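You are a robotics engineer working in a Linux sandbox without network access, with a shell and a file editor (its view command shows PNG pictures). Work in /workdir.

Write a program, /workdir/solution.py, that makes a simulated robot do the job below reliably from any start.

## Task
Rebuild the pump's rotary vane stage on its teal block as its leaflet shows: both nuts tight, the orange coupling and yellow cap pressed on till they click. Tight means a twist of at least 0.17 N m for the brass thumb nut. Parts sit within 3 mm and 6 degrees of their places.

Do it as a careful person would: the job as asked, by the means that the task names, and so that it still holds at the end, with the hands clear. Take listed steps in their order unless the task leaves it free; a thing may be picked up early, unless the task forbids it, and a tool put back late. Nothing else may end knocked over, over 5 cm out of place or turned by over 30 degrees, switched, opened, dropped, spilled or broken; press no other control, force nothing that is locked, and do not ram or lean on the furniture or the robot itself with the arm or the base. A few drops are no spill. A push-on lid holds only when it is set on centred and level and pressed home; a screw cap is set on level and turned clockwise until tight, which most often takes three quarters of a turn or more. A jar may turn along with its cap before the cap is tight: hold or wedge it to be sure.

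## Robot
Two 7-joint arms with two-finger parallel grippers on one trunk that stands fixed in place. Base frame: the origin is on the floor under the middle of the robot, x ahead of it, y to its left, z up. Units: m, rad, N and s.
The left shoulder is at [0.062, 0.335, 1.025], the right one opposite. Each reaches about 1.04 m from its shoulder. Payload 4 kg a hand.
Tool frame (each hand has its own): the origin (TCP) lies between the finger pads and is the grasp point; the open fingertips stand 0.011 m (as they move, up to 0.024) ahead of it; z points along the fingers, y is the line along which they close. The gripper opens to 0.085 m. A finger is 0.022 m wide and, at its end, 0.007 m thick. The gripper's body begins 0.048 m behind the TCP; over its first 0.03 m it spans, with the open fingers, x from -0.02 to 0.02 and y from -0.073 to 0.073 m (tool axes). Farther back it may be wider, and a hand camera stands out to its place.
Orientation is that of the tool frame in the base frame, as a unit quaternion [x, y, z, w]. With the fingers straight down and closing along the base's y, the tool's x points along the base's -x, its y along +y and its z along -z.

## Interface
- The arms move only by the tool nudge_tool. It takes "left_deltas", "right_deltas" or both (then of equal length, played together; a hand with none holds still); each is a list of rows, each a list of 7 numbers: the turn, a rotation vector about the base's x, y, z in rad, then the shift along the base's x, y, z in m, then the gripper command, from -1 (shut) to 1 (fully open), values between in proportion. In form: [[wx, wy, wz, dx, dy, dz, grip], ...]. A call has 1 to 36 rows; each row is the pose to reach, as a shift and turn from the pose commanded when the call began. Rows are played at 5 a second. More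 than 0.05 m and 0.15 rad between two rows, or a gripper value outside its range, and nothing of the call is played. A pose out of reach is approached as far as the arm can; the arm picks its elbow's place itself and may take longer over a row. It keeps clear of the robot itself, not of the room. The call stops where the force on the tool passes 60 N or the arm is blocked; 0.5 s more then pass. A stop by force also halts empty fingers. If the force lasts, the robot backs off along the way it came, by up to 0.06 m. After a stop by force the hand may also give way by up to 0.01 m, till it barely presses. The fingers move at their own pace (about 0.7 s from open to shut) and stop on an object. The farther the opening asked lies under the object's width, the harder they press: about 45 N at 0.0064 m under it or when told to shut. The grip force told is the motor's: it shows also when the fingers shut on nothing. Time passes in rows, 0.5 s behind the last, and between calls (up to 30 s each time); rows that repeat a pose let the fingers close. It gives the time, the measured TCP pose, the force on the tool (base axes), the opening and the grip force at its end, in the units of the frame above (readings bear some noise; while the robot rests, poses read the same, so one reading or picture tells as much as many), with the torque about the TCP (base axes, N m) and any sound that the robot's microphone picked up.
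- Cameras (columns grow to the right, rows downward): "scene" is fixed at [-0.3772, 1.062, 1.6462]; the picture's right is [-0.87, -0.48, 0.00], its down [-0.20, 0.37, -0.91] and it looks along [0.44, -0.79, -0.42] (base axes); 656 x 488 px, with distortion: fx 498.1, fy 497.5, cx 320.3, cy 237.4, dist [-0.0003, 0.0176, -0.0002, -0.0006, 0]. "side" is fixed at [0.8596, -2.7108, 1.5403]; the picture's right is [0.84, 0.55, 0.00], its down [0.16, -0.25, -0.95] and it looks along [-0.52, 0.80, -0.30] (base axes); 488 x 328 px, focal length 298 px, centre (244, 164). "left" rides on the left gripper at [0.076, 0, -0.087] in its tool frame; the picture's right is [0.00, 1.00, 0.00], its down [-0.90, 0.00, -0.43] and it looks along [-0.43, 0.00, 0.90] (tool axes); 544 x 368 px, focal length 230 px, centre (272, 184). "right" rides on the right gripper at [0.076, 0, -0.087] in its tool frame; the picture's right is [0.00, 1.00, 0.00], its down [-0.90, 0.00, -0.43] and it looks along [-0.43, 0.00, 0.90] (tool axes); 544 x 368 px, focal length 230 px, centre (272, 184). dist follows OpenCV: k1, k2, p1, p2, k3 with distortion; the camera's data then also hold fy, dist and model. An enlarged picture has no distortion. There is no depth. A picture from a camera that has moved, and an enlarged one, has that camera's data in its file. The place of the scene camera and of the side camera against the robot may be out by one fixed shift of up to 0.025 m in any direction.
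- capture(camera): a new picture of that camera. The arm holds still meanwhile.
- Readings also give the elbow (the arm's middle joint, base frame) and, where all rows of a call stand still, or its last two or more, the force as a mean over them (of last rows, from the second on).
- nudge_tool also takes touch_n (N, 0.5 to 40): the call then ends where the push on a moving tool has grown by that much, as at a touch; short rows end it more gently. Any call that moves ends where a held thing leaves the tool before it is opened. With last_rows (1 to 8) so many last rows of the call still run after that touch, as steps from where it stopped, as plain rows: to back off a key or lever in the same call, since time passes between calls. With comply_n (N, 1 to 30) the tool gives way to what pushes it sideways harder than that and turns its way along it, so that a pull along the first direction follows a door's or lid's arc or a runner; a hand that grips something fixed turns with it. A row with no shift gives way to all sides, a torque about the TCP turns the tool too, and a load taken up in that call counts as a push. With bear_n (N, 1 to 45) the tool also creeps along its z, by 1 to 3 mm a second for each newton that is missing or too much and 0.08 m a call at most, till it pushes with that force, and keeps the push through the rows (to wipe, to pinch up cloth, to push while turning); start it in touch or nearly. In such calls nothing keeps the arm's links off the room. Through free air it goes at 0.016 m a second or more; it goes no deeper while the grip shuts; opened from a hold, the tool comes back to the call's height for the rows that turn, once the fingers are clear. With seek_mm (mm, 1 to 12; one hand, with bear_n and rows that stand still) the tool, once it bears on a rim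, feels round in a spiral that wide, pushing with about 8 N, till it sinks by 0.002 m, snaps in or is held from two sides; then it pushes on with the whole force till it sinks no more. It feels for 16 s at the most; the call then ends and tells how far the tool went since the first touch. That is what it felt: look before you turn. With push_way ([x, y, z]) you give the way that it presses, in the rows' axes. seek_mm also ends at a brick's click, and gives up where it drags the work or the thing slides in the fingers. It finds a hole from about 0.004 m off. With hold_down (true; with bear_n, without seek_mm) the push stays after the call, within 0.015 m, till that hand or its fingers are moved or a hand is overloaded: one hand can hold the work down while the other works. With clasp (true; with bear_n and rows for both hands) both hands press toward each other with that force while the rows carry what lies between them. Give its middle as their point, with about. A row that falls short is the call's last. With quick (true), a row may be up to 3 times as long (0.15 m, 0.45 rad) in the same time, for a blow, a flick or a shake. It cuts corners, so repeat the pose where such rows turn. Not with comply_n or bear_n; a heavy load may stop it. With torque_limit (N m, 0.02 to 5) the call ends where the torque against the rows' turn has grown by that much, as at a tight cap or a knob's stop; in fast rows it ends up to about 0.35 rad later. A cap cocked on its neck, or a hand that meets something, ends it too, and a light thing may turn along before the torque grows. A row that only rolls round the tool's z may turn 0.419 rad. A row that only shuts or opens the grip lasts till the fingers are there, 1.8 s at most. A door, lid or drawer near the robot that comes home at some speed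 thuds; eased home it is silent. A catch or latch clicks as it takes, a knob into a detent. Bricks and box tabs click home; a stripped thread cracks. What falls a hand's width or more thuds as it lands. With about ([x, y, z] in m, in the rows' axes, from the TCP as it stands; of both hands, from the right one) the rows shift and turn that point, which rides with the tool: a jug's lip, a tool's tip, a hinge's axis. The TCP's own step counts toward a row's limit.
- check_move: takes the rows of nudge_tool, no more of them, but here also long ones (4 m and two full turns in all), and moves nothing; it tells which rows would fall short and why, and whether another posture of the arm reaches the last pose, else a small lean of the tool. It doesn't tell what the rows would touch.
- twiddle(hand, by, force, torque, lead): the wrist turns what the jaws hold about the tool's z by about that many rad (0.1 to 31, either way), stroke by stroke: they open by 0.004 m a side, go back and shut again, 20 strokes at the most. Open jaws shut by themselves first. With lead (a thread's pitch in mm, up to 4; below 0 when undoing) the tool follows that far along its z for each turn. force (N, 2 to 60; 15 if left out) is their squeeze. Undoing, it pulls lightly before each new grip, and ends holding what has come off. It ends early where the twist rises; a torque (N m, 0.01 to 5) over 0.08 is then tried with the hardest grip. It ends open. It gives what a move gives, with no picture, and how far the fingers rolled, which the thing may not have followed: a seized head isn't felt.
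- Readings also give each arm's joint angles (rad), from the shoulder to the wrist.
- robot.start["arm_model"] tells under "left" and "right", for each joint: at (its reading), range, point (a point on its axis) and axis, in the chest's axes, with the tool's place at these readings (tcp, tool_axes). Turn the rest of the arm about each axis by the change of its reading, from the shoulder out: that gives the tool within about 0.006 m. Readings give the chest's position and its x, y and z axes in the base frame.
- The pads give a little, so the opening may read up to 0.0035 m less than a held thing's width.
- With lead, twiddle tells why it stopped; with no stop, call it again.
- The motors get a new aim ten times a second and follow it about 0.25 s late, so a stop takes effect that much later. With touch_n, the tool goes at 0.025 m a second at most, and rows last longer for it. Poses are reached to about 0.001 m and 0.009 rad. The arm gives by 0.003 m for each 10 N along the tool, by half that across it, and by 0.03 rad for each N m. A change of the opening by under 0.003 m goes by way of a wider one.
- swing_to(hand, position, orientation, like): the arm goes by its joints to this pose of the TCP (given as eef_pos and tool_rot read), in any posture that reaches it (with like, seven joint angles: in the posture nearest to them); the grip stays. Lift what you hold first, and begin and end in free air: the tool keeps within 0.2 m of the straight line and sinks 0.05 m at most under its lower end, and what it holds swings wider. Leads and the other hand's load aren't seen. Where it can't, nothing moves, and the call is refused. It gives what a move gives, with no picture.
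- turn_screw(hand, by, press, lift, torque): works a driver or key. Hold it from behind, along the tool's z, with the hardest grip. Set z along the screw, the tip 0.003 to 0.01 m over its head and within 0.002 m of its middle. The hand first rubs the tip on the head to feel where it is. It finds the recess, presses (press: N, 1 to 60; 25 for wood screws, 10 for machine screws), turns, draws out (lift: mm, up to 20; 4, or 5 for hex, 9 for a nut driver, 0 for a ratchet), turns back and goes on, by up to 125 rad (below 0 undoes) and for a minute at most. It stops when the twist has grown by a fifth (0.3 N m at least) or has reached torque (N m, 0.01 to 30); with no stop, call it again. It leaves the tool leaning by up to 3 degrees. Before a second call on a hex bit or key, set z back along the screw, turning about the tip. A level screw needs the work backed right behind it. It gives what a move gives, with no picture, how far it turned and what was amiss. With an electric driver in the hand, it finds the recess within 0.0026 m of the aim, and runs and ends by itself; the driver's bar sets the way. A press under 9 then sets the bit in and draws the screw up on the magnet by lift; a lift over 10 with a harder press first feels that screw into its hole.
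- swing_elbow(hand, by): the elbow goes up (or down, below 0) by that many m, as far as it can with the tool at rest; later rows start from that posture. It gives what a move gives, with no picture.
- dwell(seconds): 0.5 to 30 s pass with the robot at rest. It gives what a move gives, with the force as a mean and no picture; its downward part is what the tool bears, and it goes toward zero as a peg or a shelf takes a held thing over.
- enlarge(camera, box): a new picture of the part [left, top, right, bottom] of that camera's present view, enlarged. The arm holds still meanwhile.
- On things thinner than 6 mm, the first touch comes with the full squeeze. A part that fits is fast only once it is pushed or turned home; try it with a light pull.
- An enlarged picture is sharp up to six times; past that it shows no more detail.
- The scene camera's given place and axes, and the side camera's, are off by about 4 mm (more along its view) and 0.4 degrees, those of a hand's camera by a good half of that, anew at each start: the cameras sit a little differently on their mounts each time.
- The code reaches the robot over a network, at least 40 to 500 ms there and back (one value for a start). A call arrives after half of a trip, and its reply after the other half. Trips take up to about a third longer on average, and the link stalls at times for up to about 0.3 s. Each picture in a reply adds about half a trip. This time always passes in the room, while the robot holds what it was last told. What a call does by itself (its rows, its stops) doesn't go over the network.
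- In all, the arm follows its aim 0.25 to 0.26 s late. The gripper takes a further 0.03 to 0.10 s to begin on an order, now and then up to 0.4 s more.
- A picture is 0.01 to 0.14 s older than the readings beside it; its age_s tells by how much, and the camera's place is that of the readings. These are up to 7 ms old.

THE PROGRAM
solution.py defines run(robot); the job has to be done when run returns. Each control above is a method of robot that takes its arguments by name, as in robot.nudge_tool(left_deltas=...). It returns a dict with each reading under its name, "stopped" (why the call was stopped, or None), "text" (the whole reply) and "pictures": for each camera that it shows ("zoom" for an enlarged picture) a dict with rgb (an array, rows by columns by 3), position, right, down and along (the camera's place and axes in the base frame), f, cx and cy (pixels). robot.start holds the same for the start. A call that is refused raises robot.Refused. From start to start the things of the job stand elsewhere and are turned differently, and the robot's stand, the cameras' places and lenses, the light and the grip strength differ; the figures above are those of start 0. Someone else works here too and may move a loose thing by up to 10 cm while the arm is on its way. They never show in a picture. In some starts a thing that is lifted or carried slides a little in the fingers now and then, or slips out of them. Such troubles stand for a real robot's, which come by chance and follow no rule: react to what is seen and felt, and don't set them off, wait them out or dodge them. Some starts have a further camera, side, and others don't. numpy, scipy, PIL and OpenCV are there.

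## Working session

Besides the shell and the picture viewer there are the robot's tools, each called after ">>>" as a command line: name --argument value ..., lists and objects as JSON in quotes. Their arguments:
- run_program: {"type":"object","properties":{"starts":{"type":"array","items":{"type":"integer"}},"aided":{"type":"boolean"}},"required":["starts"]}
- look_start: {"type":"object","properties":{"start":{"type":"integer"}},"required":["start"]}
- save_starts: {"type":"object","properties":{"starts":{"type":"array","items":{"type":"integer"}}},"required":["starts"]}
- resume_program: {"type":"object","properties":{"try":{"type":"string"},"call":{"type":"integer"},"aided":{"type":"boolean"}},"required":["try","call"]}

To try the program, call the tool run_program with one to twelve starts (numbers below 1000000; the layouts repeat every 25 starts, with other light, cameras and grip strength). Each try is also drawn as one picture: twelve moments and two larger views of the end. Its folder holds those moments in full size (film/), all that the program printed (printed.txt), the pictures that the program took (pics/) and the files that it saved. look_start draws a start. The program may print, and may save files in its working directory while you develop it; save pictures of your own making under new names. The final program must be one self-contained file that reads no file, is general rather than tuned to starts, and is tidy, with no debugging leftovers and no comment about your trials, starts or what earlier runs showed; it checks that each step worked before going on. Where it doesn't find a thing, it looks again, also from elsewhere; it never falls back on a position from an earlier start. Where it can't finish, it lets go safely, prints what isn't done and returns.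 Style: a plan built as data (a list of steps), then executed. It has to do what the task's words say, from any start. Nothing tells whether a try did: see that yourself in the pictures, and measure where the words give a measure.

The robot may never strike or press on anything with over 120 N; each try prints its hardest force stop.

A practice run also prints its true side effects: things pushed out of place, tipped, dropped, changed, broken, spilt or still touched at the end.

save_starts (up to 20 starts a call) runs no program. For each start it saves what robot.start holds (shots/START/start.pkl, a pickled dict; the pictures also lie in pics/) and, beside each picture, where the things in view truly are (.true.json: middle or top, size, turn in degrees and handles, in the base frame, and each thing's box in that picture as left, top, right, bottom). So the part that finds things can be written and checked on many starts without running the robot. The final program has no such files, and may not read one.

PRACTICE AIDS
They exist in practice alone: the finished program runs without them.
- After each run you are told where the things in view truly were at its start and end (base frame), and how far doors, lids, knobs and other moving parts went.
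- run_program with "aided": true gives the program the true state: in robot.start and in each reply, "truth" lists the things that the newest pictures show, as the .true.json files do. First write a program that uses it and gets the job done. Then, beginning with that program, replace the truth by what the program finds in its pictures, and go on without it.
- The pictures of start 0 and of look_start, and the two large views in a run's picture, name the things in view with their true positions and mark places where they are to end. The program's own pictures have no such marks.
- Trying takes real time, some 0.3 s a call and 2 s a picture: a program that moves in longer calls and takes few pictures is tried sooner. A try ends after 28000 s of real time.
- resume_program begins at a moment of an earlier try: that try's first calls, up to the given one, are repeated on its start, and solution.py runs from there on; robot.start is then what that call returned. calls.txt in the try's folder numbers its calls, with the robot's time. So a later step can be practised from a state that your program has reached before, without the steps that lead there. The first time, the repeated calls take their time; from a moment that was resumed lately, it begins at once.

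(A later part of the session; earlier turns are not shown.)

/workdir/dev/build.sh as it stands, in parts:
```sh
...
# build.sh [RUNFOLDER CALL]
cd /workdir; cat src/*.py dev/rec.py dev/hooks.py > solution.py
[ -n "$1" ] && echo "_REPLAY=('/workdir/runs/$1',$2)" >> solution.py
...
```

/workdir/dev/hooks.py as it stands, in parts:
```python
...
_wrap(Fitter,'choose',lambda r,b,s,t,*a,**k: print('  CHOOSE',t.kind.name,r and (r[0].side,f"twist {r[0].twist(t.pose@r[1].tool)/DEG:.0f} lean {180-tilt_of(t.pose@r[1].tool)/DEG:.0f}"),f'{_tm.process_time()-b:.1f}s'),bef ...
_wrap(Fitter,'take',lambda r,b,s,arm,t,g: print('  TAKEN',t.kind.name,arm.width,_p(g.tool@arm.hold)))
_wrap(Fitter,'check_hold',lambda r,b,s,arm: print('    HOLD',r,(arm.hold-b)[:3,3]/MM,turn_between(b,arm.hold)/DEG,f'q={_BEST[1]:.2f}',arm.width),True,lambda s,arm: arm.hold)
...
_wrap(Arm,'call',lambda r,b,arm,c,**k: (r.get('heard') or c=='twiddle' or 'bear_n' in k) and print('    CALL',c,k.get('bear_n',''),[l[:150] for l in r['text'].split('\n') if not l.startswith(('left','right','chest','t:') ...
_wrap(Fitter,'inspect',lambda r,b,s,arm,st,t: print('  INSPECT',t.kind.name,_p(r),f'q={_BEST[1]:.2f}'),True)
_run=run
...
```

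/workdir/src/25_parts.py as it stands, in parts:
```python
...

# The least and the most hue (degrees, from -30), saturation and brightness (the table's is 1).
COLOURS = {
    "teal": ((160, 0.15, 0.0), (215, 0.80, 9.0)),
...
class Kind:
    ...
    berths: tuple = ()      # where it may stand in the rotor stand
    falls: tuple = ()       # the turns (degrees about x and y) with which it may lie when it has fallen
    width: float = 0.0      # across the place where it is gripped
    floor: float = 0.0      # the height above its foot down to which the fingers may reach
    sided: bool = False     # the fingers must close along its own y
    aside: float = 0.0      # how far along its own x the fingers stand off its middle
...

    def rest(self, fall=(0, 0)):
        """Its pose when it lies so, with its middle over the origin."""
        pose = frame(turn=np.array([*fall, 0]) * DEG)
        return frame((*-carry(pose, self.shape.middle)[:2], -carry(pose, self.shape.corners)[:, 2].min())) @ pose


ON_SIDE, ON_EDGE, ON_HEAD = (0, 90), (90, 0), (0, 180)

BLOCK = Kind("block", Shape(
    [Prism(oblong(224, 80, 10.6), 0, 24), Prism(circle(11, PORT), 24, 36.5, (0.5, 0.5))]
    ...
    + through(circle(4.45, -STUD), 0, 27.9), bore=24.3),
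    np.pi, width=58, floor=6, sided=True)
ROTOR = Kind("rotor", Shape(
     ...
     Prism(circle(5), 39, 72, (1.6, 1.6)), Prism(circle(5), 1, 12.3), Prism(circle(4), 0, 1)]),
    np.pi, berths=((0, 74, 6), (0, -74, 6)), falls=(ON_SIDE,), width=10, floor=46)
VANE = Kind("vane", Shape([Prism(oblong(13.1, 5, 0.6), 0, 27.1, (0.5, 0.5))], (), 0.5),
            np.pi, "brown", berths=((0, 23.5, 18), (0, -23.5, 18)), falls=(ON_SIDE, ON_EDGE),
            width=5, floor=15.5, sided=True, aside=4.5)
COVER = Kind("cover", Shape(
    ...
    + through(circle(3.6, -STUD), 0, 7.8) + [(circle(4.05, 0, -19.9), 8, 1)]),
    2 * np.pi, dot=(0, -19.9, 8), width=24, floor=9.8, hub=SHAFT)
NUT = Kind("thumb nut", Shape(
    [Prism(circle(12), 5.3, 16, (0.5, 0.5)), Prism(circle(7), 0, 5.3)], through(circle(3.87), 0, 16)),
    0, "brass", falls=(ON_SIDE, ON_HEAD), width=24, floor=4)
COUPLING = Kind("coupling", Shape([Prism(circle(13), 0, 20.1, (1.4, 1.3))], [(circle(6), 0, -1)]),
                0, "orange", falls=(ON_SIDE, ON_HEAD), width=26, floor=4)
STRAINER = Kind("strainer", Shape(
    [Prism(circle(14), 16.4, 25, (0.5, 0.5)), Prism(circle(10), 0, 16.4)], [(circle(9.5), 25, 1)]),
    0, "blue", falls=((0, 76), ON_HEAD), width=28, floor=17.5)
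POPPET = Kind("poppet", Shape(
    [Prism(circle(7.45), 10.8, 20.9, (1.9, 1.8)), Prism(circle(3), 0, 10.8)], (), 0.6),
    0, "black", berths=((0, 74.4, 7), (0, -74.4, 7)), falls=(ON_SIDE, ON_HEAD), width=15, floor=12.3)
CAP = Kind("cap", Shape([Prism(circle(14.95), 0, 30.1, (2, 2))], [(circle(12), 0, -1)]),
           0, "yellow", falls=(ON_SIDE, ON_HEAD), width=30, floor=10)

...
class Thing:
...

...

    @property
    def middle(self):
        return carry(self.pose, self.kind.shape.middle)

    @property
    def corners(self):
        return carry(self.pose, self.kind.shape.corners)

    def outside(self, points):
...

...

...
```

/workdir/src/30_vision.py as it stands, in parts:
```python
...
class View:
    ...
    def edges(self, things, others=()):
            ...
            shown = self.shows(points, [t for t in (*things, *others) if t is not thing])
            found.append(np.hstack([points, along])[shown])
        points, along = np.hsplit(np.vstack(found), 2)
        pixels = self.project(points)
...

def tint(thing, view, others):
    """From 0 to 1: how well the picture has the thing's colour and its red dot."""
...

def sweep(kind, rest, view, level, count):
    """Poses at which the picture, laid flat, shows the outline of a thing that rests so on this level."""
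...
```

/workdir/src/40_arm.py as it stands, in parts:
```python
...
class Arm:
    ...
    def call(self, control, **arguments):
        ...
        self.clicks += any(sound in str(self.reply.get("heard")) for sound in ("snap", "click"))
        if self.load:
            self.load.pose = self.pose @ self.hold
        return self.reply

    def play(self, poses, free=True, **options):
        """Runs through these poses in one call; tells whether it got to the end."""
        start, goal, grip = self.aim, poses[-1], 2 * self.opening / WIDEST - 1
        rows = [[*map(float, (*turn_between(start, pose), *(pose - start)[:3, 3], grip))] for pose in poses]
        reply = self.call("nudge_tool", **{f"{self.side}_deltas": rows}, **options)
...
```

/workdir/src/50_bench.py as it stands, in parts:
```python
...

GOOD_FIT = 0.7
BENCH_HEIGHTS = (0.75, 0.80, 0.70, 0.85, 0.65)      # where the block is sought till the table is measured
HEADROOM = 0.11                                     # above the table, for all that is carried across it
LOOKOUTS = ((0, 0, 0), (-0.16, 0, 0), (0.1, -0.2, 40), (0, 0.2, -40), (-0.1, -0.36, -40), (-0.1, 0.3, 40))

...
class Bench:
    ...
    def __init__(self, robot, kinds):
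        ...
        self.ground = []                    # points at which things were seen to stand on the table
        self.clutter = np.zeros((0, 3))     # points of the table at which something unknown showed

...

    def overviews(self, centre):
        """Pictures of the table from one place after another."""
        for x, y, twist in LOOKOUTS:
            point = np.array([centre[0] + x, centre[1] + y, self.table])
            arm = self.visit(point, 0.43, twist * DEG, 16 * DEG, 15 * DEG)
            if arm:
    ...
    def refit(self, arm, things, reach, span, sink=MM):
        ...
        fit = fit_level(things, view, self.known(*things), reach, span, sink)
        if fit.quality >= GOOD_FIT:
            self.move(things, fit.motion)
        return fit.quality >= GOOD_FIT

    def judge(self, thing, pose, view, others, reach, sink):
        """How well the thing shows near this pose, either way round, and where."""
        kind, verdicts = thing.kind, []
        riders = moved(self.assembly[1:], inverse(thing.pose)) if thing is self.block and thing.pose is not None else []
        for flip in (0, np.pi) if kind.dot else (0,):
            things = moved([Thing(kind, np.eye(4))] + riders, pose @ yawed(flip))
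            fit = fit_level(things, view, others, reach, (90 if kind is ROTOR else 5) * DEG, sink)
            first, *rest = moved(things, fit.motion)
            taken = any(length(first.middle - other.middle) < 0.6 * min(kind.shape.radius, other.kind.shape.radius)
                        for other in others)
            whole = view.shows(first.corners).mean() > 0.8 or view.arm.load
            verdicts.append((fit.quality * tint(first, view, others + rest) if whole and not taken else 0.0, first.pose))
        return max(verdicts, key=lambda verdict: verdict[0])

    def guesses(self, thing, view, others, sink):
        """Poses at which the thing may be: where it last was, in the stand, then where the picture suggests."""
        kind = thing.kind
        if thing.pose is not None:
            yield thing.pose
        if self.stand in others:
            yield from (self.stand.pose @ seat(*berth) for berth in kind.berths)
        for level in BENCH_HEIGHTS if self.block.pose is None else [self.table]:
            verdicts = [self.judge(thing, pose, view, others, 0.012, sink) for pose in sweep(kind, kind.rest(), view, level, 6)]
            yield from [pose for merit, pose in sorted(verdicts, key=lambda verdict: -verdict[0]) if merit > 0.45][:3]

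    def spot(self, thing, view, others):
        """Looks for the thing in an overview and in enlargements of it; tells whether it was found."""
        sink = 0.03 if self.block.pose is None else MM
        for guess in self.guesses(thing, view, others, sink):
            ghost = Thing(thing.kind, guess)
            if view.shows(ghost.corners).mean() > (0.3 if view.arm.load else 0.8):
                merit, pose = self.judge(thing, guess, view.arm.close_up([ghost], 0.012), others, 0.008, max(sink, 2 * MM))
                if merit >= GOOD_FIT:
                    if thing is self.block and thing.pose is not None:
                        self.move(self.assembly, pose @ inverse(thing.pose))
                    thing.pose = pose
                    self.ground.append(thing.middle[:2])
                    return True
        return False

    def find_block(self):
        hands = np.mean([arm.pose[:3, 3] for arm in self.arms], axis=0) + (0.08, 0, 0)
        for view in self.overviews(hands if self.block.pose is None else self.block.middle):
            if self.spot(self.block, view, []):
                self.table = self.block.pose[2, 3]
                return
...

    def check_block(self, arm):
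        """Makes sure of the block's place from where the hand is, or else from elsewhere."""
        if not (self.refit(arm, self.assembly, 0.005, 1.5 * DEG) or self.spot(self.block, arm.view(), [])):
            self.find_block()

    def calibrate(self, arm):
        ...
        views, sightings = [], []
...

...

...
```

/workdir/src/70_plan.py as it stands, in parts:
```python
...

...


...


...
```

View /workdir/dev/m.png

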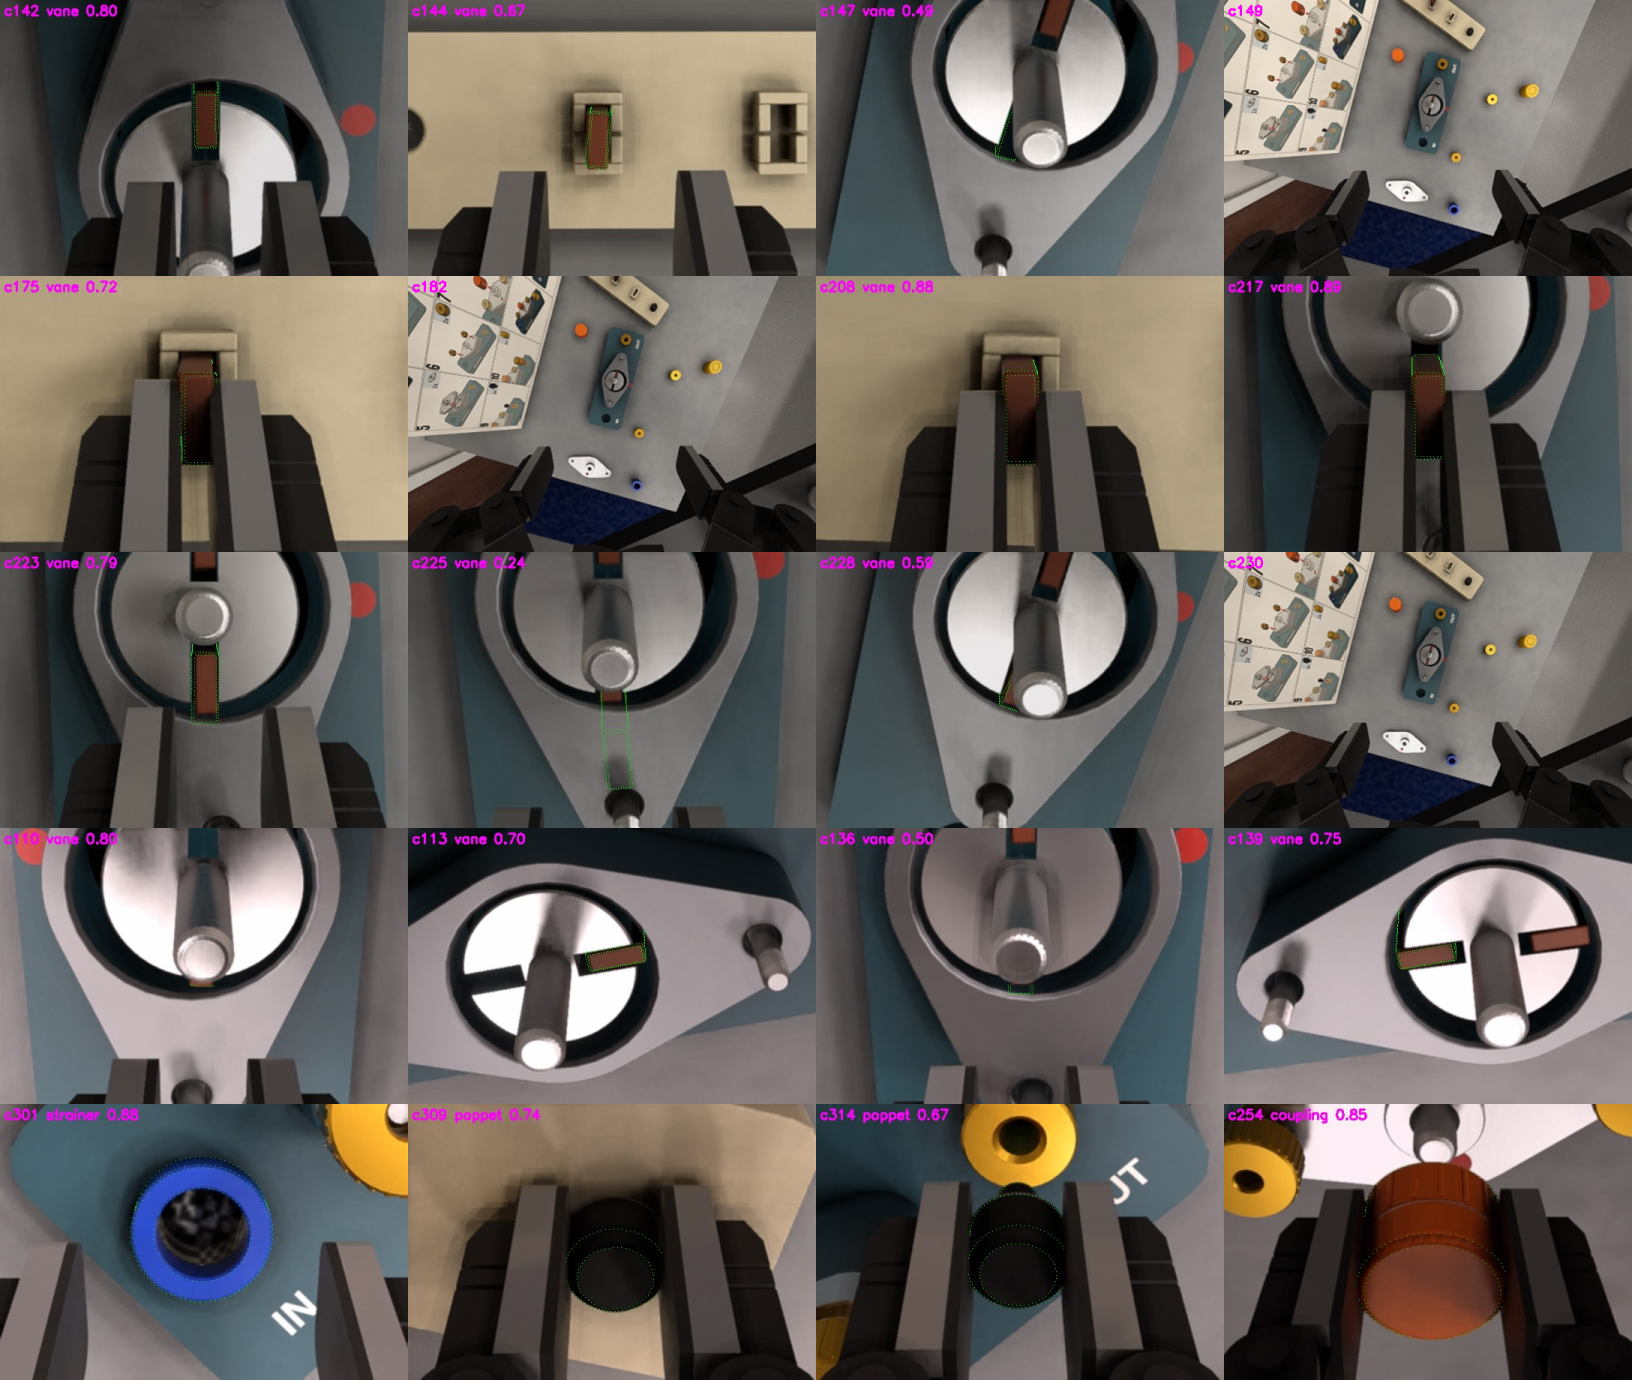

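```bash
cd /workdir && python - <<'EOF'
def sub(p,*pairs):
    s=open(p).read()
    for a,b in pairs:
        assert a in s,(p,a[:60])
        s=s.replace(a,b)
    open(p,'w').write(s)
open('dev/ed.py','w').write('''def sub(p,*pairs):
    p='/workdir/src/'+p; s=open(p).read()
    for a,b in pairs:
        assert a in s,(p,a[:70])
        s=s.replace(a,b)
    open(p,'w').write(s)
def func(p,name,new):
    """replace def name (any indent) up to the next def/comment/class of the same or lower indent"""
    import re
    p='/workdir/src/'+p; s=open(p).read()
    m=re.search(r'^( *)def '+name+r'\\(',s,re.M); assert m,name
    n=len(m.group(1)); e=re.compile(r'\\n\\n+(?= {0,%d}\\S)|\\n*\\Z'%n).search(s,m.end())
    open(p,'w').write(s[:m.start()]+new.strip('\\n')+s[e.start():])
''')
EOF
cd dev && python - <<'EOF'
from ed import *
sub('25_parts.py',
("    falls: tuple = ()       # the turns (degrees about x and y) with which it may lie when it has fallen\n",
 "    falls: tuple = ()       # how else than upright it may lie: degrees of tilt and of spin about its axis\n"),
("    floor: float = 0.0      # the height above its foot down to which the fingers may reach\n",
 "    waist: float = 0.0      # the height of that place's middle above its foot\n    floor: float = 0.0      # the height above its foot down to which the fingers may reach\n"),
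("    def rest(self, fall=(0, 0)):","    def rest(self, fall=UPRIGHT):"),
("        pose = frame(turn=np.array([*fall, 0]) * DEG)\n","        pose = frame(turn=(0, fall[0] * DEG, 0)) @ yawed(fall[1] * DEG)\n"),
("ON_SIDE, ON_EDGE, ON_HEAD = (0, 90), (90, 0), (0, 180)\n\n",""),
("\n# The least and the most hue","UPRIGHT, ON_SIDE, ON_FACE, ON_HEAD = (0, 0), (90, 0), (90, 90), (180, 0)\n\n# The least and the most hue"),
("np.pi, width=58, floor=6","np.pi, width=58, waist=17, floor=6"),
("falls=(ON_SIDE,), width=10, floor=46","falls=(ON_SIDE, ON_FACE), width=10, waist=56, floor=46"),
("Prism(oblong(13.1, 5, 0.6), 0, 27.1, (0.5, 0.5))","Prism(oblong(13, 4.9, 0.6), 0, 26.9)"),
("falls=(ON_SIDE, ON_EDGE),\n            width=5, floor","falls=(ON_FACE, ON_SIDE),\n            width=5, waist=19, floor"),
("dot=(0, -19.9, 8), width=24,","dot=(0, -19.9, 8), width=24, waist=15,"),
("width=24, floor=4)","width=24, waist=11, floor=5.5)"),
("width=26, floor=4)","width=26, waist=12, floor=4)"),
("falls=((0, 76), ON_HEAD), width=28,","falls=((76, 0), ON_HEAD), width=28, waist=21,"),
("falls=(ON_SIDE, ON_HEAD), width=15,","falls=(ON_SIDE, ON_HEAD),\n    width=15, waist=15.5,"),
("width=30, floor=10","width=30, waist=18, floor=10"),
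("""    @property
    def corners(self):
        return carry(self.pose, self.kind.shape.corners)
""","""    @property
    def corners(self):
        return carry(self.pose, self.kind.shape.corners)

    @property
    def cloud(self):
        return carry(self.pose, self.kind.shape.cloud)
"""))
sub('30_vision.py',
("""            found.append(np.hstack([points, along])[shown])
""","""            end_on = abs((unit(points - self.eye) * along).sum(1)) > 0.96
            found.append(np.hstack([points, along])[shown & ~end_on])
"""),
("def tint(",'''def fit_askew(thing, views, others):
    """Fits a thing that may lie tilted and higher or lower than thought; gives its pose."""
    ghost, radius = Thing(thing.kind, thing.pose), thing.kind.shape.radius
    if len(views) > 1:
        ray = unit(views[0].eye - ghost.middle)
        ghost.pose = search([ghost], views[1], others, 0.02, axes=np.array([ray, 0.15 * np.cross(ray, UP)])) @ ghost.pose
    angles = np.arange(-6, 7) * (5 if radius > 0.03 else 7) * DEG
    for view, axis in product(views, (0, 1, 2) if thing.kind.period else (0, 1)):
        ghost.pose = search([ghost], view, others, 0.004, np.outer(angles, ghost.pose[:3, axis])) @ ghost.pose
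    slack = np.array([0.01, 0.01, 0.01, 0.2, 0.2, 0.2 if thing.kind.period else 0])
    return refine([ghost], views, others, np.eye(4), slack, ghost.pose[:3, :3], (10, 8, 6, 4, 3, 2, 2)).motion @ ghost.pose


def landed(thing, eye, others):
    """The thing's pose, brought toward eye till it is out of the things on which it then lies."""
    cloud, ray = thing.cloud, unit(eye - thing.middle)
    near = [other for other in others
            if length(np.cross(other.middle - eye, ray)) < other.kind.shape.radius + thing.kind.shape.radius]
    for way in np.arange(0, 0.11, 0.002):
        if not any(other.outside(cloud + way * ray).min() < -2 * MM for other in near):
            return frame(way * ray) @ thing.pose
    return thing.pose


def tint('''))
sub('40_arm.py',
("""        if self.load:
            self.load.pose = self.pose @ self.hold
        return self.reply
""","""        if self.load:
            self.load.pose = self.pose @ self.hold
            if self.width < 2 * MM or "left the tool" in str(self.reply["stopped"]):
                load, self.load = self.load, None
                self.rebase()
                raise Gone(load, "has slipped out of the fingers")
        return self.reply
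"""))
sub('50_bench.py',
("LOOKOUTS = ((0, 0, 0), (-0.16, 0, 0), (0.1, -0.2, 40), (0, 0.2, -40), (-0.1, -0.36, -40), (-0.1, 0.3, 40))",
 "# Where to look, against the place that is searched: x, y, the hand's twist (degrees), the camera's distance.\nLOOKOUTS = ((0, 0, 0, 0.43), (0.15, -0.12, 0, 0.4), (-0.16, 0, 0, 0.4), (0, 0, 70, 0.3), (0, 0.2, -40, 0.43),\n            (0, 0, -70, 0.3), (-0.1, -0.34, -40, 0.43))"),
("""        for x, y, twist in LOOKOUTS:""","""        for x, y, twist, distance in LOOKOUTS:"""),
("self.visit(point, 0.43, twist * DEG, 16 * DEG, 15 * DEG)","self.visit(point, distance, twist * DEG, 19 * DEG, 15 * DEG)"),
("np.vstack([carry(thing.pose, thing.kind.shape.cloud) for thing in things])","np.vstack([thing.cloud for thing in things])"),
("[carry(t.pose, t.kind.shape.cloud) for t in self.known(thing)]","[other.cloud for other in self.known(thing)]"),
("""                if thing.fitted or self.spot(thing, view, sure) or thing is self.block:
                    sure = sure + [thing]
""","""                if self.spot(thing, view, sure) or thing is self.block:
                    sure += self.assembly if thing is self.block else [thing]
"""),
("""            for thing in self.things:
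                if thing in sure:""","""            for thing in sorted(self.things, key=lambda thing: thing.last_seen is not None):
                if thing in sure:"""),
("""        return missing

""","""        for thing in sure:
            if thing.last_seen is not None and not thing.fitted:
                self.examine(thing)
        return missing

    def examine(self, thing):
        \"\"\"Finds from close by, and from two sides, how a thing lies that had gone astray.\"\"\"
        kind, others = thing.kind, self.known(thing)
        arm = self.nearest_arms(thing.middle)[0]
        if not arm.calibrated:
            self.calibrate(arm)
        views = [arm.close_up([thing], 0.02) for _ in islice(self.tour(thing, [arm]), 2)]
        if not views:
            return
        level = thing.corners[:, 2].min()
        guesses = [pose for fall in (UPRIGHT, *kind.falls) for pose in sweep(kind, kind.rest(fall), views[0], level, 1)]
        verdicts = []
        for guess in (thing.pose, *guesses):
            ghost = Thing(kind, self.judge(thing, guess, views[0], others, 0.008, 2 * MM)[1])
            flat = refine([ghost], views, others, np.eye(4), np.array([0.01, 0.01, 0.003, 0, 0, 0.1])).motion @ ghost.pose
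            for pose, favour in ((flat, 1.15), (fit_askew(ghost, views, others), 1.0)):
                verdicts.append((favour * sum(evidence(Thing(kind, pose), view, others) for view in views), pose))
        worth, thing.pose = max(verdicts, key=lambda verdict: verdict[0])
        if worth > 0:
            thing.last_seen = None
        else:
            self.mirages.append(Thing(kind, thing.pose))
            thing.pose = None

"""),
("""        self.clutter = np.zeros((0, 3)) ""","""        self.mirages = []                   # what looked like a part from afar and was none from close by
        self.clutter = np.zeros((0, 3)) """),
("""    def overviews(""",'''    def tour(self, thing, arms):
        """Takes a camera to one side of the thing after another, those from which most of it shows first."""
        others, sides, visited = self.known(thing), [], []
        points = thing.corners[thing.corners[:, 2] > thing.middle[2]] + 0.5 * MM * UP
        for rank, arm in enumerate(arms):
            for twist in np.arange(-125, 126, 25) * DEG:
                pose = arm.vantage(thing.middle, 0.23, twist, 26 * DEG)
                if pose is not None:
                    eye = carry(pose, CAMERA[:3, 3])
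                    ray = unit(eye - thing.middle)
                    hidden = np.any([other.hides(points, eye) for other in others], axis=0).mean()
                    slant = abs(ray @ thing.pose[:3, 1]) if thing.kind is VANE else length(ray[:2])
                    cost = 3 * hidden + 3 * abs(slant - 0.45) + 0.6 * rank + 0.1 * abs(twist - arm.twist(arm.aim))
                    sides.append((cost, arm, pose, ray))
        for _, arm, pose, ray in sorted(sides, key=lambda side: side[0]):
            if all(length(ray - other) > 0.4 for other in visited):
                visited.append(ray)
                arm.opening = WIDEST
                self.go_over(arm, pose)
                yield arm

    def overviews('''))
func('50_bench.py','judge','''
    def judge(self, thing, pose, view, others, reach, sink):
        """How well the thing shows near this pose, either way round, and where."""
        kind, verdicts = thing.kind, []
        riders = moved(self.assembly[1:], inverse(thing.pose)) if thing is self.block and thing.pose is not None else []
        lying = abs(pose[2, 2]) < 0.7
        span = 15 * DEG if lying else 90 * DEG if kind is ROTOR else 5 * DEG
        for flip in (0, np.pi) if kind.dot or lying else (0,):
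            guess = about(carry(pose, kind.shape.middle), turn=flip * UP) @ pose
            things = moved([Thing(kind, np.eye(4))] + riders, guess)
            fit = fit_level(things, view, others, reach, span, sink)
            first, *rest = moved(things, fit.motion)
            taken = any(length(first.middle - other.middle) < 0.7 * min(kind.shape.radius, other.kind.shape.radius)
                        for other in others + self.mirages)
            whole = view.shows(first.corners).mean() > 0.8 or view.arm.load
            verdicts.append((fit.quality * tint(first, view, others + rest) if whole and not taken else 0.0, first.pose))
        return max(verdicts, key=lambda verdict: verdict[0])
''')
func('50_bench.py','guesses','''
    def guesses(self, thing, view, others, sink):
        """Poses at which the thing may be: where it last was, in the stand, then where the picture suggests."""
        kind = thing.kind
        if thing.pose is not None:
            yield thing.pose
        if self.stand in others:
            yield from (self.stand.pose @ seat(*berth) for berth in kind.berths)
        falls = (UPRIGHT,) if thing.last_seen is None else (UPRIGHT, *kind.falls)
        for level in BENCH_HEIGHTS if self.block.pose is None else [self.table]:
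            poses = [landed(Thing(kind, pose), view.eye, others)
                     for fall in falls for pose in sweep(kind, kind.rest(fall), view, level, 7)]
            verdicts = [self.judge(thing, pose, view, others, 0.012, sink) for pose in poses
                        if thing is self.block or length(pose[:3, 3] - self.block.middle) < 0.55]
            yield from [pose for merit, pose in sorted(verdicts, key=lambda verdict: -verdict[0]) if merit > 0.45][:4]
''')
func('50_bench.py','spot','''
    def spot(self, thing, view, others):
        """Looks for the thing in an overview and in enlargements of it; tells whether it was found."""
        kind, sink = thing.kind, 0.03 if self.block.pose is None else 2 * MM
        for guess in self.guesses(thing, view, others, sink):
            if view.shows(Thing(kind, guess).corners).mean() < (0.3 if view.arm.load else 0.8):
                continue
            close = view.arm.close_up([Thing(kind, guess)], 0.012)
            merit, pose = self.judge(thing, guess, close, others, 0.008, sink)
            if thing.last_seen is not None and 0.2 < merit < GOOD_FIT:
                pose = fit_askew(Thing(kind, pose), [close], others)
                merit = support([Thing(kind, pose)], close, others) * tint(Thing(kind, pose), close, others)
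            if merit >= GOOD_FIT:
                if thing is self.block and thing.pose is not None:
                    self.move(self.assembly, pose @ inverse(thing.pose))
                thing.pose = pose
                self.ground.append(thing.middle[:2])
                return True
        return False
''')
sub('30_vision.py',("def sweep(",'''def evidence(thing, view, others):
    """The number of the thing's edge points that the picture bears out, beyond what chance would give."""
    return len(view.edges([thing], others)[0]) * (support([thing], view, others) * tint(thing, view, others) - 0.6)


def sweep('''))
EOF
cat > ../src/60_fitter.py <<'EOF'

# ---------------------------------------------------------------------------- handling things

TRIES = 7
TIGHTENING, PITCH = 0.25, 1.0                       # N m and mm, for the thumb nuts
LEANS = np.array([0, 8, -8, 16, -16, 24, -24, 32, -32, 40]) * DEG
SPARE_TO_TAKE, SPARE_TO_LEAVE = 0.014, 0.008        # how much wider than the thing the fingers open
# How far (mm) the fingertips reach past the point that they pinch and stand beside it, the firmest first.
PINCHES = ((9, 0), (6, 0), (3, 0), (3, 5), (3, -5), (1.5, 7), (1.5, -7), (0.5, 9.5), (0.5, -9.5))


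@dataclass
class Grasp:
    tool: np.ndarray        # the tool's pose in the thing's frame
    width: float
    cost: float


def proper_grasps(thing):
    """Ways to hold a thing from above such that the fingers stay clear of where it is to sit."""
    kind = thing.kind
    for turn, lean, side in product(np.arange(0, 360, 180 if kind.sided else 15) * DEG, LEANS,
                                    (-1, 1) if kind.aside else (0,)):
        tool = pointing(turn, lean)
        off = side * kind.aside if kind.aside else 8 * np.sin(lean)
        rise = (5 if kind.aside else 11) * abs(np.sin(lean))
        tip = carry(yawed(turn, (0, kind.hub, kind.floor)), (off, 0, rise)) * MM
        tool[:3, 3] = tip - fingertip(kind.width * MM) * tool[:3, 2]
        if (thing.pose @ tool)[2, 2] < -0.45 and abs((thing.pose @ tool)[2, 1]) < 0.5:
            yield Grasp(tool, kind.width * MM, abs(lean) * (2 if lean > 0 else 3) + 2 * abs((thing.pose @ tool)[2, 1]))


def makeshift_grasps(thing):
    """Ways to hold a fallen thing with a slanting hand, so that it can be turned upright."""
    kind, axis = thing.kind, thing.pose[:3, 2]
    if kind.sided:
        closings = [(thing.pose[:3, k], kind.shape.size[k]) for k in (0, 1) if abs(thing.pose[2, k]) < 0.5]
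    elif abs(axis[2]) < 0.95:
        closings = [(unit(np.cross(UP, axis)), kind.width * MM)]
    else:
        closings = [(pose[:3, 1], kind.width * MM) for pose in alike(thing.pose, 30 * DEG)[:6]]
    waist = carry(thing.pose, np.array([0, kind.hub, kind.waist]) * MM)
    for (line, width), sign, lean, (rank, (past, beside)) in product(
            closings, (1, -1), np.array([0, 20, -20, 35, -30, -38, 45, 52, 60]) * DEG, enumerate(PINCHES)):
        if width < WIDEST - SPARE_TO_TAKE:
            across = unit(np.cross(UP, sign * line))
            tool = frame(waist)
            tool[:3, :3] = np.column_stack([across, sign * line, np.cross(across, sign * line)])
            tool = tool @ frame(turn=(0, lean, 0)) @ frame((beside * MM, 0, past * MM - fingertip(width)))
            yield Grasp(inverse(thing.pose) @ tool, width, 0.35 * rank + lean ** 2)


def centred(kind, hold):
    """A vane lies flat between the pads, which is surer than what the picture tells of it."""
    if kind is VANE:
        middle, face = carry(hold, kind.shape.middle), hold[:3, abs(hold[1, :3]).argmax()]
        return about(middle, (0, -middle[1], 0), np.cross(face, (0, np.sign(face[1]), 0))) @ hold
    return hold


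def alike(pose, period):
    """All the poses in which a thing with this period looks as it does in this one."""
    return [pose @ yawed(turn) for turn in np.arange(0, 2 * np.pi - 0.01, period or 15 * DEG)]


class Fitter:
    """Carries out the steps of a plan."""

    def __init__(self, robot, plan):
        self.kinds = [step.kind for step in plan]
        self.bench = Bench(robot, self.kinds)

    def prepare(self):
        bench = self.bench
        bench.find_block()
        with suppress(Trouble):
            bench.calibrate(bench.nearest_arms(bench.block.middle)[0])
        for kind in bench.survey([STAND] + self.kinds, bench.block.middle):
            print(f"Not seen so far: {kind.name}")

    # -- choosing how

    def best_goal(self, arm, hold, width, goals, short, gap, limit=np.inf):
        """Of these poses for a thing held so, the cost of the one that suits the arm best, and that one."""
        back = inverse(hold)
        tools = [raised(goal @ back, short + 2 * MM) for goal in goals]
        if not tools or tools[0][2, 2] > -0.45:
            return limit, None
        strains = [max(arm.strain(tool), arm.strain(raised(tool, 0.055))) for tool in tools]
        best = limit, None
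        for k in np.argsort(strains):
            if strains[k] >= best[0]:
                break
            room = gap(tools[k], width)
            room = min(room, gap(tools[k], width + SPARE_TO_LEAVE)) if room > MM else room
            if room > MM:
                cost = strains[k] + max(0, 1 - room / (3.5 * MM)) + self.bench.risk(tools[k], width)
                best = min(best, (cost, goals[k]), key=lambda pair: pair[0])
        return best

    def choose(self, thing, grasps, goals, short=0.0):
        """The arm and grasp that serve best to bring the thing to one of goals(arm), or None."""
        gap = self.bench.clearance(thing)
        options = [(grasp.cost + 0.15 * arm.parked + 0.1 * (not arm.calibrated)
                    + max(arm.strain(thing.pose @ grasp.tool), arm.strain(raised(thing.pose @ grasp.tool, 0.055))),
                    arm, grasp) for grasp in grasps for arm in self.bench.arms]
        wanted = {arm: goals(arm) for arm in self.bench.arms}
        least, choice = np.inf, None
        for cost, arm, grasp in sorted(options, key=lambda option: option[0]):
            if cost >= least:
                break
            tool = thing.pose @ grasp.tool
            room = min(gap(tool, grasp.width + SPARE_TO_TAKE), gap(tool, grasp.width)) + MM
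            if room > 1.5 * MM:
                cost += max(0, 1 - room / (5 * MM)) + self.bench.risk(tool, grasp.width + SPARE_TO_TAKE)
                more, goal = self.best_goal(arm, inverse(grasp.tool), grasp.width, wanted[arm], short, gap, least - cost)
                if goal is not None:
                    least, choice = cost + more, (arm, grasp)
        return choice

    # -- taking and leaving

    def take(self, thing, arm, grasp):
        """Closes the fingers on the thing where it lies."""
        bench = self.bench
        if not arm.calibrated:
            bench.calibrate(arm)
        arm.opening = grasp.width + SPARE_TO_TAKE
        tool = thing.pose @ grasp.tool
        bench.go_over(arm, tool)
        hover = thing.corners[:, 2].max() - tool[2, 3] + 0.036
        for reach, span, height in ((0.009, 8 * DEG, hover), (0.003, 4 * DEG, hover - 0.008)):
            if not bench.refit(arm, [thing], reach, span):
                raise Gone(thing, "does not show where it was")
            tool = thing.pose @ grasp.tool
            if not bench.risk(tool, arm.opening):
                arm.shift(raised(tool, height))
            elif not arm.feel(raised(tool, height), 5, 0.005):
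                raise Gone(thing, "cannot be reached: the hand touched something beside it")
        if not arm.feel(tool, 5, 0.005):
            if (arm.pose - tool)[2, 3] > 2.5 * MM:
                raise Gone(thing, "cannot be reached: the open fingers touched something")
            arm.shift(raised(arm.aim, MM), free=False)
        arm.grip(0)
        found = arm.width
        if not -3.5 * MM < found - grasp.width < 2 * MM:
            arm.grip(grasp.width + SPARE_TO_TAKE)
            raise Gone(thing, f"is not between the fingers, which shut to {found / MM:.0f} mm")
        view = arm.close_up([thing], 0.006)
        fit = fit_level([thing], view, bench.known(thing), 0.002, 2 * DEG)
        arm.load, arm.hold = thing, centred(thing.kind, inverse(view.tool) @ fit.motion @ thing.pose)

    def check_hold(self, arm):
        """Measures how the load sits in the fingers; tells whether that is as it was."""
        thing, before = arm.load, arm.hold
        view, others = arm.close_up([thing], 0.01), self.bench.known(thing)
        axes = view.tool[:3, :3]
        slack = np.array([MM, 0.3 * MM, MM, 0.005, 0.03, 0.03 if thing.kind.period else 0])
        fit = refine([thing], [view], others, np.eye(4), slack, axes)
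        slid = search([thing], view, others, 0.008, np.outer(np.arange(-24, 25, 3) * DEG, axes[:, 1]), axes.T[::2])
        anew = refine(moved([thing], slid), [view], others, np.eye(4), slack * (3, 1, 3, 1, 3, 1), axes)
        if anew.quality > fit.quality + 0.06:
            fit = Fit(anew.motion @ slid, anew.quality)
        if fit.quality < 0.45:
            raise Trouble(f"the {thing.kind.name} does not show in the fingers as it should")
        arm.hold = centred(thing.kind, inverse(view.tool) @ fit.motion @ thing.pose)
        corners = thing.kind.shape.corners
        return length(carry(arm.hold, corners) - carry(before, corners)).max() < 0.8 * MM

    def lift(self, arm, height):
        """Draws the load straight up, but does not pull on what is stuck."""
        goal = arm.drawn_in(raised(arm.aim, height))
        if not any(arm.feel(goal, 12, 0.005) for _ in range(3)):
            raise Trouble(f"the {arm.load.kind.name} does not come up")

    def lower(self, arm, goal, short):
        """Lowers the load toward goal, till it is short of it or sticks; gives the height that is left."""
        tool, left = goal @ inverse(arm.hold), np.inf
        for force in (5, 7, 9, 9, 9, 9):
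            arrived = arm.feel(raised(tool, short - MM), force, 0.003)
            before, left = left, (arm.pose - tool)[2, 3] - short
            if arrived or left < 1.2 * MM or before - left < 0.4 * MM:
                break
        if left > 2.2 * MM and self.check_hold(arm):
            arm.play([arm.aim] * 2, False, bear_n=10, seek_mm=3, push_way=[0, 0, -1])
            left = (arm.pose - tool)[2, 3] - short
        return left

    def release(self, arm):
        arm.load = None
        arm.grip(arm.width + SPARE_TO_LEAVE)
        arm.shift(arm.drawn_in(raised(arm.aim, 0.045)), 0.01)

    def on_table(self, thing, fall, arm):
        """Poses in which the thing may be put down; if it is to lie, so that the hand gets at it from its top."""
        poses = [yawed(turn, spot) @ thing.kind.rest(fall) for spot in self.bench.free_spots(thing, arm)
                 for turn in np.arange(0, 360, 30) * DEG]
        return [pose for pose in poses if abs(pose[2, 2]) > 0.9
                or arm.strain(frame(pose[:3, 3]) @ pointing(bearing(-pose[:, 2]), 55 * DEG)) < 1]

    def set_down(self, arm, falls):
        """Puts the load on the table so that it lies in the first of these ways that the hand allows."""
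        bench, thing = self.bench, arm.load
        for fall in falls:
            _, goal = self.best_goal(arm, arm.hold, arm.width, self.on_table(thing, fall, arm), 0, bench.clearance(thing))
            if goal is not None:
                break
        else:
            raise Trouble(f"there is no place to put the {thing.kind.name} down")
        bench.go_over(arm, goal @ inverse(arm.hold))
        for height in (0.015, -0.003):
            with suppress(Trouble):
                self.check_hold(arm)
            if not arm.feel(raised(goal @ inverse(arm.hold), height), 3, 0.004 if height > 0 else 0.002):
                break
        self.release(arm)

    def let_go(self):
        """After trouble, puts down what a hand still holds."""
        for arm in self.bench.arms:
            try:
                if arm.load:
                    self.lift(arm, max(0.005, self.bench.table + HEADROOM - arm.load.corners[:, 2].min()))
                    self.set_down(arm, (UPRIGHT, *arm.load.kind.falls))
            except Trouble as trouble:
                print(f"  {trouble}")
                with suppress(Trouble):
                    if arm.load:
                        arm.feel(raised(arm.aim, self.bench.table - arm.load.corners[:, 2].min()), 4, 0.005)
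                        arm.load.lose()
                        self.release(arm)

    # -- fastening

    def screw_tight(self, arm, place):
        """Runs the held nut down its stud till the twist is reached; tells whether it was."""
        if tilt_of(arm.pose @ FINGERS_DOWN) > 1.5 * DEG or length(arm.hold[:2, 3]) > 2 * MM:
            return False
        height, arm.load = (arm.load.pose - place)[2, 3], None
        for _ in range(5):
            reply = arm.call("twiddle", hand=arm.side, by=25, force=20, torque=TIGHTENING, lead=PITCH)
            height -= reply["fingers rolled"] / (2 * np.pi) * PITCH * MM
            if reply["stopped"] and height > 3 * MM:
                print("  the nut binds before it is down; it is turned back")
                reply = arm.call("twiddle", hand=arm.side, by=-2 * np.pi, force=20, lead=-PITCH) | {"stopped": None}
                height += PITCH * MM
            arm.rebase()
            if reply["stopped"]:
                return "torque asked" in reply["stopped"]
            arm.grip(NUT.width * MM + SPARE_TO_LEAVE)
            over = place[:3, 3] + (max(height, 0) + NUT.floor * MM + fingertip(NUT.width * MM)) * UP
            arm.shift(frame(over) @ pointing(heading_of(arm.aim)))
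        return False

    def press_till_click(self, arm, place):
        """Presses the held part down, harder and harder, till it is heard to click; tells whether it was."""
        for force in (13, 17, 21):
            if not arm.clicks:
                arm.play([arm.aim] * 8, False, bear_n=force, push_way=[float(part) for part in -place[:3, 2]])
        return arm.clicks > 0

    # -- one step

    def place_of(self, step):
        base = next(thing for thing in self.bench.assembly if thing.kind is step.base)
        return base.pose @ seat(*step.seat)

    def ways_in(self, step):
        """Poses in which the part may be set on, and how far short of them it may be let go, the best first."""
        place, kind = self.place_of(step), step.kind
        yield alike(place, kind.period), step.short * MM
        if step.slides_home:
            yield alike(place, kind.period), (step.entry - 5) * MM
        if kind is ROTOR:
            yield alike(place, 0), 0.0

    def locate(self, kind):
        """A loose thing of this kind; those whose places are not known are looked for."""
        bench = self.bench
        loose = bench.loose(kind)
        if any(thing.pose is None for thing in loose):
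            last = [thing.last_seen for thing in loose if thing.last_seen is not None]
            bench.survey([kind] * len(loose), last[0] if last else bench.block.middle)
        found = [thing for thing in loose if thing.pose is not None]
        if not found:
            raise Trouble(f"no {kind.name} shows from anywhere")
        return min(found, key=lambda thing: length(thing.middle - bench.block.middle))

    def next_move(self, step, thing):
        """How to take the part: the arm, the grasp, and how to put it down first if it cannot go in like that."""
        kind, proper = thing.kind, list(proper_grasps(thing))
        either = proper + (list(makeshift_grasps(thing)) if tilt_of(thing.pose) > 20 * DEG else [])
        direct = [(lambda arm, goals=goals: goals, short, None) for goals, short in self.ways_in(step)]
        upright, *lying = [(partial(self.on_table, thing, fall), 0.0, fall) for fall in (UPRIGHT, *kind.falls[:1])]
        stands_first = tilt_of(thing.pose) > 45 * DEG and kind not in (ROTOR, POPPET)
        for goals, short, fall in ([upright] + direct if stands_first else direct + [upright]) + lying:
            choice = self.choose(thing, either, goals, short)
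            if choice:
                return *choice, fall
        raise Gone(thing, "lies where no hand gets at it")

    def fetch(self, step):
        """Takes a part up in a way that lets it be fitted; gives the arm that holds it."""
        thing = self.locate(step.kind)
        for _ in range(4):
            arm, grasp, fall = self.next_move(step, thing)
            self.take(thing, arm, grasp)
            self.lift(arm, 0.022)
            if fall is None:
                return arm
            self.set_down(arm, (fall, *step.kind.falls))
        raise Gone(thing, "cannot be taken in a way that lets it go in")

    def line_up(self, arm, step):
        """Brings the load just over its place; gives the pose it is to have there and how far short to stop."""
        bench, entry = self.bench, step.entry * MM
        for _ in range(5):
            for goals, short in self.ways_in(step):
                _, goal = self.best_goal(arm, arm.hold, arm.width, goals, short + MM, bench.clearance(arm.load))
                if goal is not None:
                    break
            else:
                break
            turn = inverse(self.place_of(step)) @ goal
            if length((goal @ inverse(arm.hold) - arm.aim)[:2, 3]) > 0.01 or length(turn_between(arm.load.pose, goal)) > 0.6:
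                bench.go_over(arm, raised(goal @ inverse(arm.hold), entry + 0.02))
            if not self.check_hold(arm) or not bench.check_block(arm):
                continue
            arm.shift(raised(self.place_of(step) @ turn @ inverse(arm.hold), entry + 0.016))
            if not bench.check_block(arm):
                continue
            goal = self.place_of(step) @ turn
            for height in (0.009, 0.004):
                arm.shift(raised(goal @ inverse(arm.hold), entry + height))
            if self.check_hold(arm):
                arm.shift(raised(goal @ inverse(arm.hold), entry + 0.002))
                return goal, short
        raise Trouble(f"the {step.kind.name} cannot be lined up with its place as it is held")

    def insert(self, arm, step):
        """Sets the load on its place; if it sticks on the way, it is drawn out and lined up anew."""
        for _ in range(3):
            goal, short = self.line_up(arm, step)
            left = self.lower(arm, goal, short)
            if left < 2.2 * MM:
                return
            print(f"  the {step.kind.name} stopped {left / MM:.0f} mm short")
            self.lift(arm, max(0, step.entry * MM - short - left) + 0.012)
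        raise Trouble(f"the {step.kind.name} does not go in")

    def sighting(self, arm, step, others):
        """The pose against its place in which the step's part shows there, or None if it does not."""
        kind, place = step.kind, self.place_of(step)
        ghosts = [Thing(kind, raised(place, height * MM)) for height in np.arange(0, step.entry + 2, 3)]
        view, merits = arm.close_up(ghosts, 0.005), []
        turns = spins(90 * DEG if kind is ROTOR else 0, 4 * DEG)
        slack = np.array([(3 if kind is VANE else 0.4) * MM, 0.4 * MM, 2 * MM, 0.01, 0.01, 0.5 if kind.period else 0])
        for ghost in ghosts:
            motion = search([ghost], view, others, MM, turns, place[:3, :2].T * slack[:2, None] / MM)
            fit = refine([ghost], [view], others, motion, slack, place[:3, :3], (4, 3, 2, 2))
            ghost.pose = fit.motion @ ghost.pose
            merits.append(fit.quality * tint(ghost, view, others))
            if merits[-1] > 0.88:
                break
        return inverse(place) @ ghosts[np.argmax(merits)].pose if max(merits) >= FAIR_FIT else None

    def inspect(self, arm, step, thing):
        """Looks at the step's place, from up to three sides; tells whether the part sits right.

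        The thing gets the pose in which it shows there, or none if it is not there at all.
        """
        bench, kind, offs = self.bench, step.kind, []
        arms = [arm] if arm else bench.nearest_arms(bench.block.middle)
        thing.pose = self.place_of(step)
        for looker in islice(chain([arm] if arm and kind is not VANE else [], bench.tour(thing, arms)), 3 if arm else 2):
            bench.check_block(looker)
            off = self.sighting(looker, step, bench.known(thing))
            if off is not None:
                turn = wrap(bearing(off[:, 0]), kind.period) if kind.period else 0.0
                if abs(off[2, 3]) < 2 * MM and tilt_of(off) < 3 * DEG and abs(turn) < 3 * DEG:
                    thing.pose = self.place_of(step) @ yawed(turn, (*off[:2, 3], 0))
                    return True
                offs.append(off)
                if len(offs) == 2:
                    break
        thing.pose = self.place_of(step) @ offs[-1] if offs else None
        return False

    def finish(self, arm, step, thing):
        """Goes over a part till it is seen to sit right and has been fastened; tells whether it is there at all."""
        kind, fastened = step.kind, not step.fasten
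        for _ in range(4):
            if arm:
                fastened = not step.fasten or step.fasten(self, arm, self.place_of(step))
                thing.last_seen = thing.middle
                self.release(arm)
            if self.inspect(arm, step, thing) and fastened:
                thing.fitted = True
                return True
            if thing.pose is None:
                return False
            place = self.place_of(step)
            goal = min(alike(place, kind.period or DEG), key=lambda pose: np.linalg.norm(pose - thing.pose))
            grasps = [grasp for grasp in proper_grasps(thing) if kind is not NUT or grasp.cost < 0.1]
            choice = self.choose(thing, grasps, lambda arm: [goal], step.short * MM)
            if choice is None:
                break
            arm = choice[0]
            self.take(thing, *choice)
            if kind.period or (thing.pose - place)[2, 3] > (step.short + 2) * MM:
                self.lower(arm, goal, step.short * MM)
        if arm and arm.load:
            self.release(arm)
        raise Trouble(f"the {kind.name} is on its place, but " + ("does not sit right" if fastened else "is not fastened"))

    def perform(self, step):
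        bench = self.bench
        for arm in bench.arms:
            arm.clicks = 0
        for _ in range(TRIES):
            try:
                astray = [thing for thing in bench.loose(step.kind)
                          if thing.pose is None or length((thing.pose - self.place_of(step))[:2, 3]) < 0.004]
                if astray and self.finish(None, step, astray[0]):
                    return
                arm = self.fetch(step)
                self.insert(arm, step)
                if self.finish(arm, step, arm.load):
                    return
                print(f"  the {step.kind.name} does not show on its place")
            except Trouble as trouble:
                print(f"  {trouble}")
                self.let_go()
        raise Trouble(f"{TRIES} tries did not do it")

EOF
python - <<'EOF'
from ed import *
sub('70_plan.py',("TIGHTENING, PITCH = 0.25, 1.0       # N m and mm, for the thumb nuts\n\n\n",""),
("    fasten: Callable = None\n","    slides_home: bool = False   # once in its guide, it goes home by its own weight\n    fasten: Callable = None\n"),
("entry=28, short=16)","entry=28, short=16, slides_home=True)"),("entry=16)","entry=16, slides_home=True)"),("entry=11, short=1),","entry=11, short=1, slides_home=True),"))
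sub('50_bench.py',("GOOD_FIT = 0.7\n","GOOD_FIT, FAIR_FIT = 0.7, 0.6                       # to find a thing, and to see it where it is expected\n"),
("""        if fit.quality >= GOOD_FIT:
            self.move(things, fit.motion)
        return fit.quality >= GOOD_FIT""","""        if fit.quality >= FAIR_FIT:
            self.move(things, fit.motion)
        return fit.quality >= FAIR_FIT"""))
func('50_bench.py','check_block','''
    def check_block(self, arm):
        """Makes sure of the block's place from where the hand is, or else from elsewhere; tells whether it stayed."""
        if self.refit(arm, self.assembly, 0.005, 1.5 * DEG):
            return True
        if not self.spot(self.block, arm.view(), [arm.load] if arm.load else []):
            self.find_block()
        return False
''')
s=open('hooks.py').read()
s=s.replace("""_wrap(Fitter,'take',lambda r,b,s,arm,t,g:""","""_wrap(Fitter,'take',lambda r,b,s,t,arm,g:""")
s=s.replace("""_wrap(Fitter,'inspect',lambda r,b,s,arm,st,t: print('  INSPECT',t.kind.name,""","""_wrap(Bench,'examine',lambda r,b,s,t: print('  EXAMINE',t.kind.name,_p(t.pose)),True)
_wrap(Fitter,'sighting',lambda r,b,s,arm,st,t: print('  INSPECT',st.kind.name,""")
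open('hooks.py','w').write(s)
EOF
./build.sh
cat > t6.py <<'EOF'
# offline planning test: every step on every layout, and fallen parts
from off import *
import time
rng=np.random.default_rng(0)
for s in map(int,sys.argv[2:]):
    f=Fitter(Fake(start(s)),PLAN); b=f.bench; b.table=0.74; T=truths(s); out=[]; t0=time.time()
    for t in b.things:
        m=[u for u in T if u.kind is t.kind]
        if m: t.pose=m[0].pose; T.remove(m[0]); b.ground.append(t.middle[:2])
    for st in PLAN:
        t=b.loose(st.kind)[0]
        if t.pose is not None:
          home=t.pose
          for fall in ([None] if sys.argv[1]=='n' else st.kind.falls):
            if fall:
                t.pose=home; p=b.free_spots(t,b.arms[rng.integers(2)])[0]; t.pose=yawed(rng.uniform(0,6.28),p)@t.kind.rest(fall)
            r=st.kind.name[-5:]+(str(fall[0]) if fall else '')+':'
            for k in range(4):
                try: arm,g,fl=f.next_move(st,t)
                except Trouble: r+='FAIL'; break
                r+=f"{arm.side[0]}{180-tilt_of(t.pose@g.tool)/DEG:.0f}"
                if fl is None: break
                r+=f'>{fl[0]}>'; t.pose=f.best_goal(arm,inverse(g.tool),g.width,f.on_table(t,fl,arm),0,b.clearance(t))[1]
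            out.append(r)
        t.pose=f.place_of(st); t.fitted=True
    print(s,*out,f'{time.time()-t0:.0f}s',flush=True)
EOF
python t6.py f 0 4 9 17 & python t6.py n 0 1 2 3 4 8 9 10 12 15 18 22; wait
```

```text
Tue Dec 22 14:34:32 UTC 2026Traceback (most recent call last):
  File "/workdir/dev/t6.py", line 19, in <module>
    try: arm,g,fl=f.next_move(st,t)
                  ~~~~~~~~~~~^^^^^^
  File "/workdir/dev/_all.py", line 1473, in next_move
    upright, *lying = [(partial(self.on_table, thing, fall), 0.0, fall) for fall in (UPRIGHT, *kind.falls[:1])]
                        ^^^^^^^
NameError: name 'partial' is not defined
Traceback (most recent call last):
  File "/workdir/dev/t6.py", line 19, in <module>
    try: arm,g,fl=f.next_move(st,t)
                  ~~~~~~~~~~~^^^^^^
  File "/workdir/dev/_all.py", line 1473, in next_move
    upright, *lying = [(partial(self.on_table, thing, fall), 0.0, fall) for fall in (UPRIGHT, *kind.falls[:1])]
                        ^^^^^^^
NameError: name 'partial' is not defined
```

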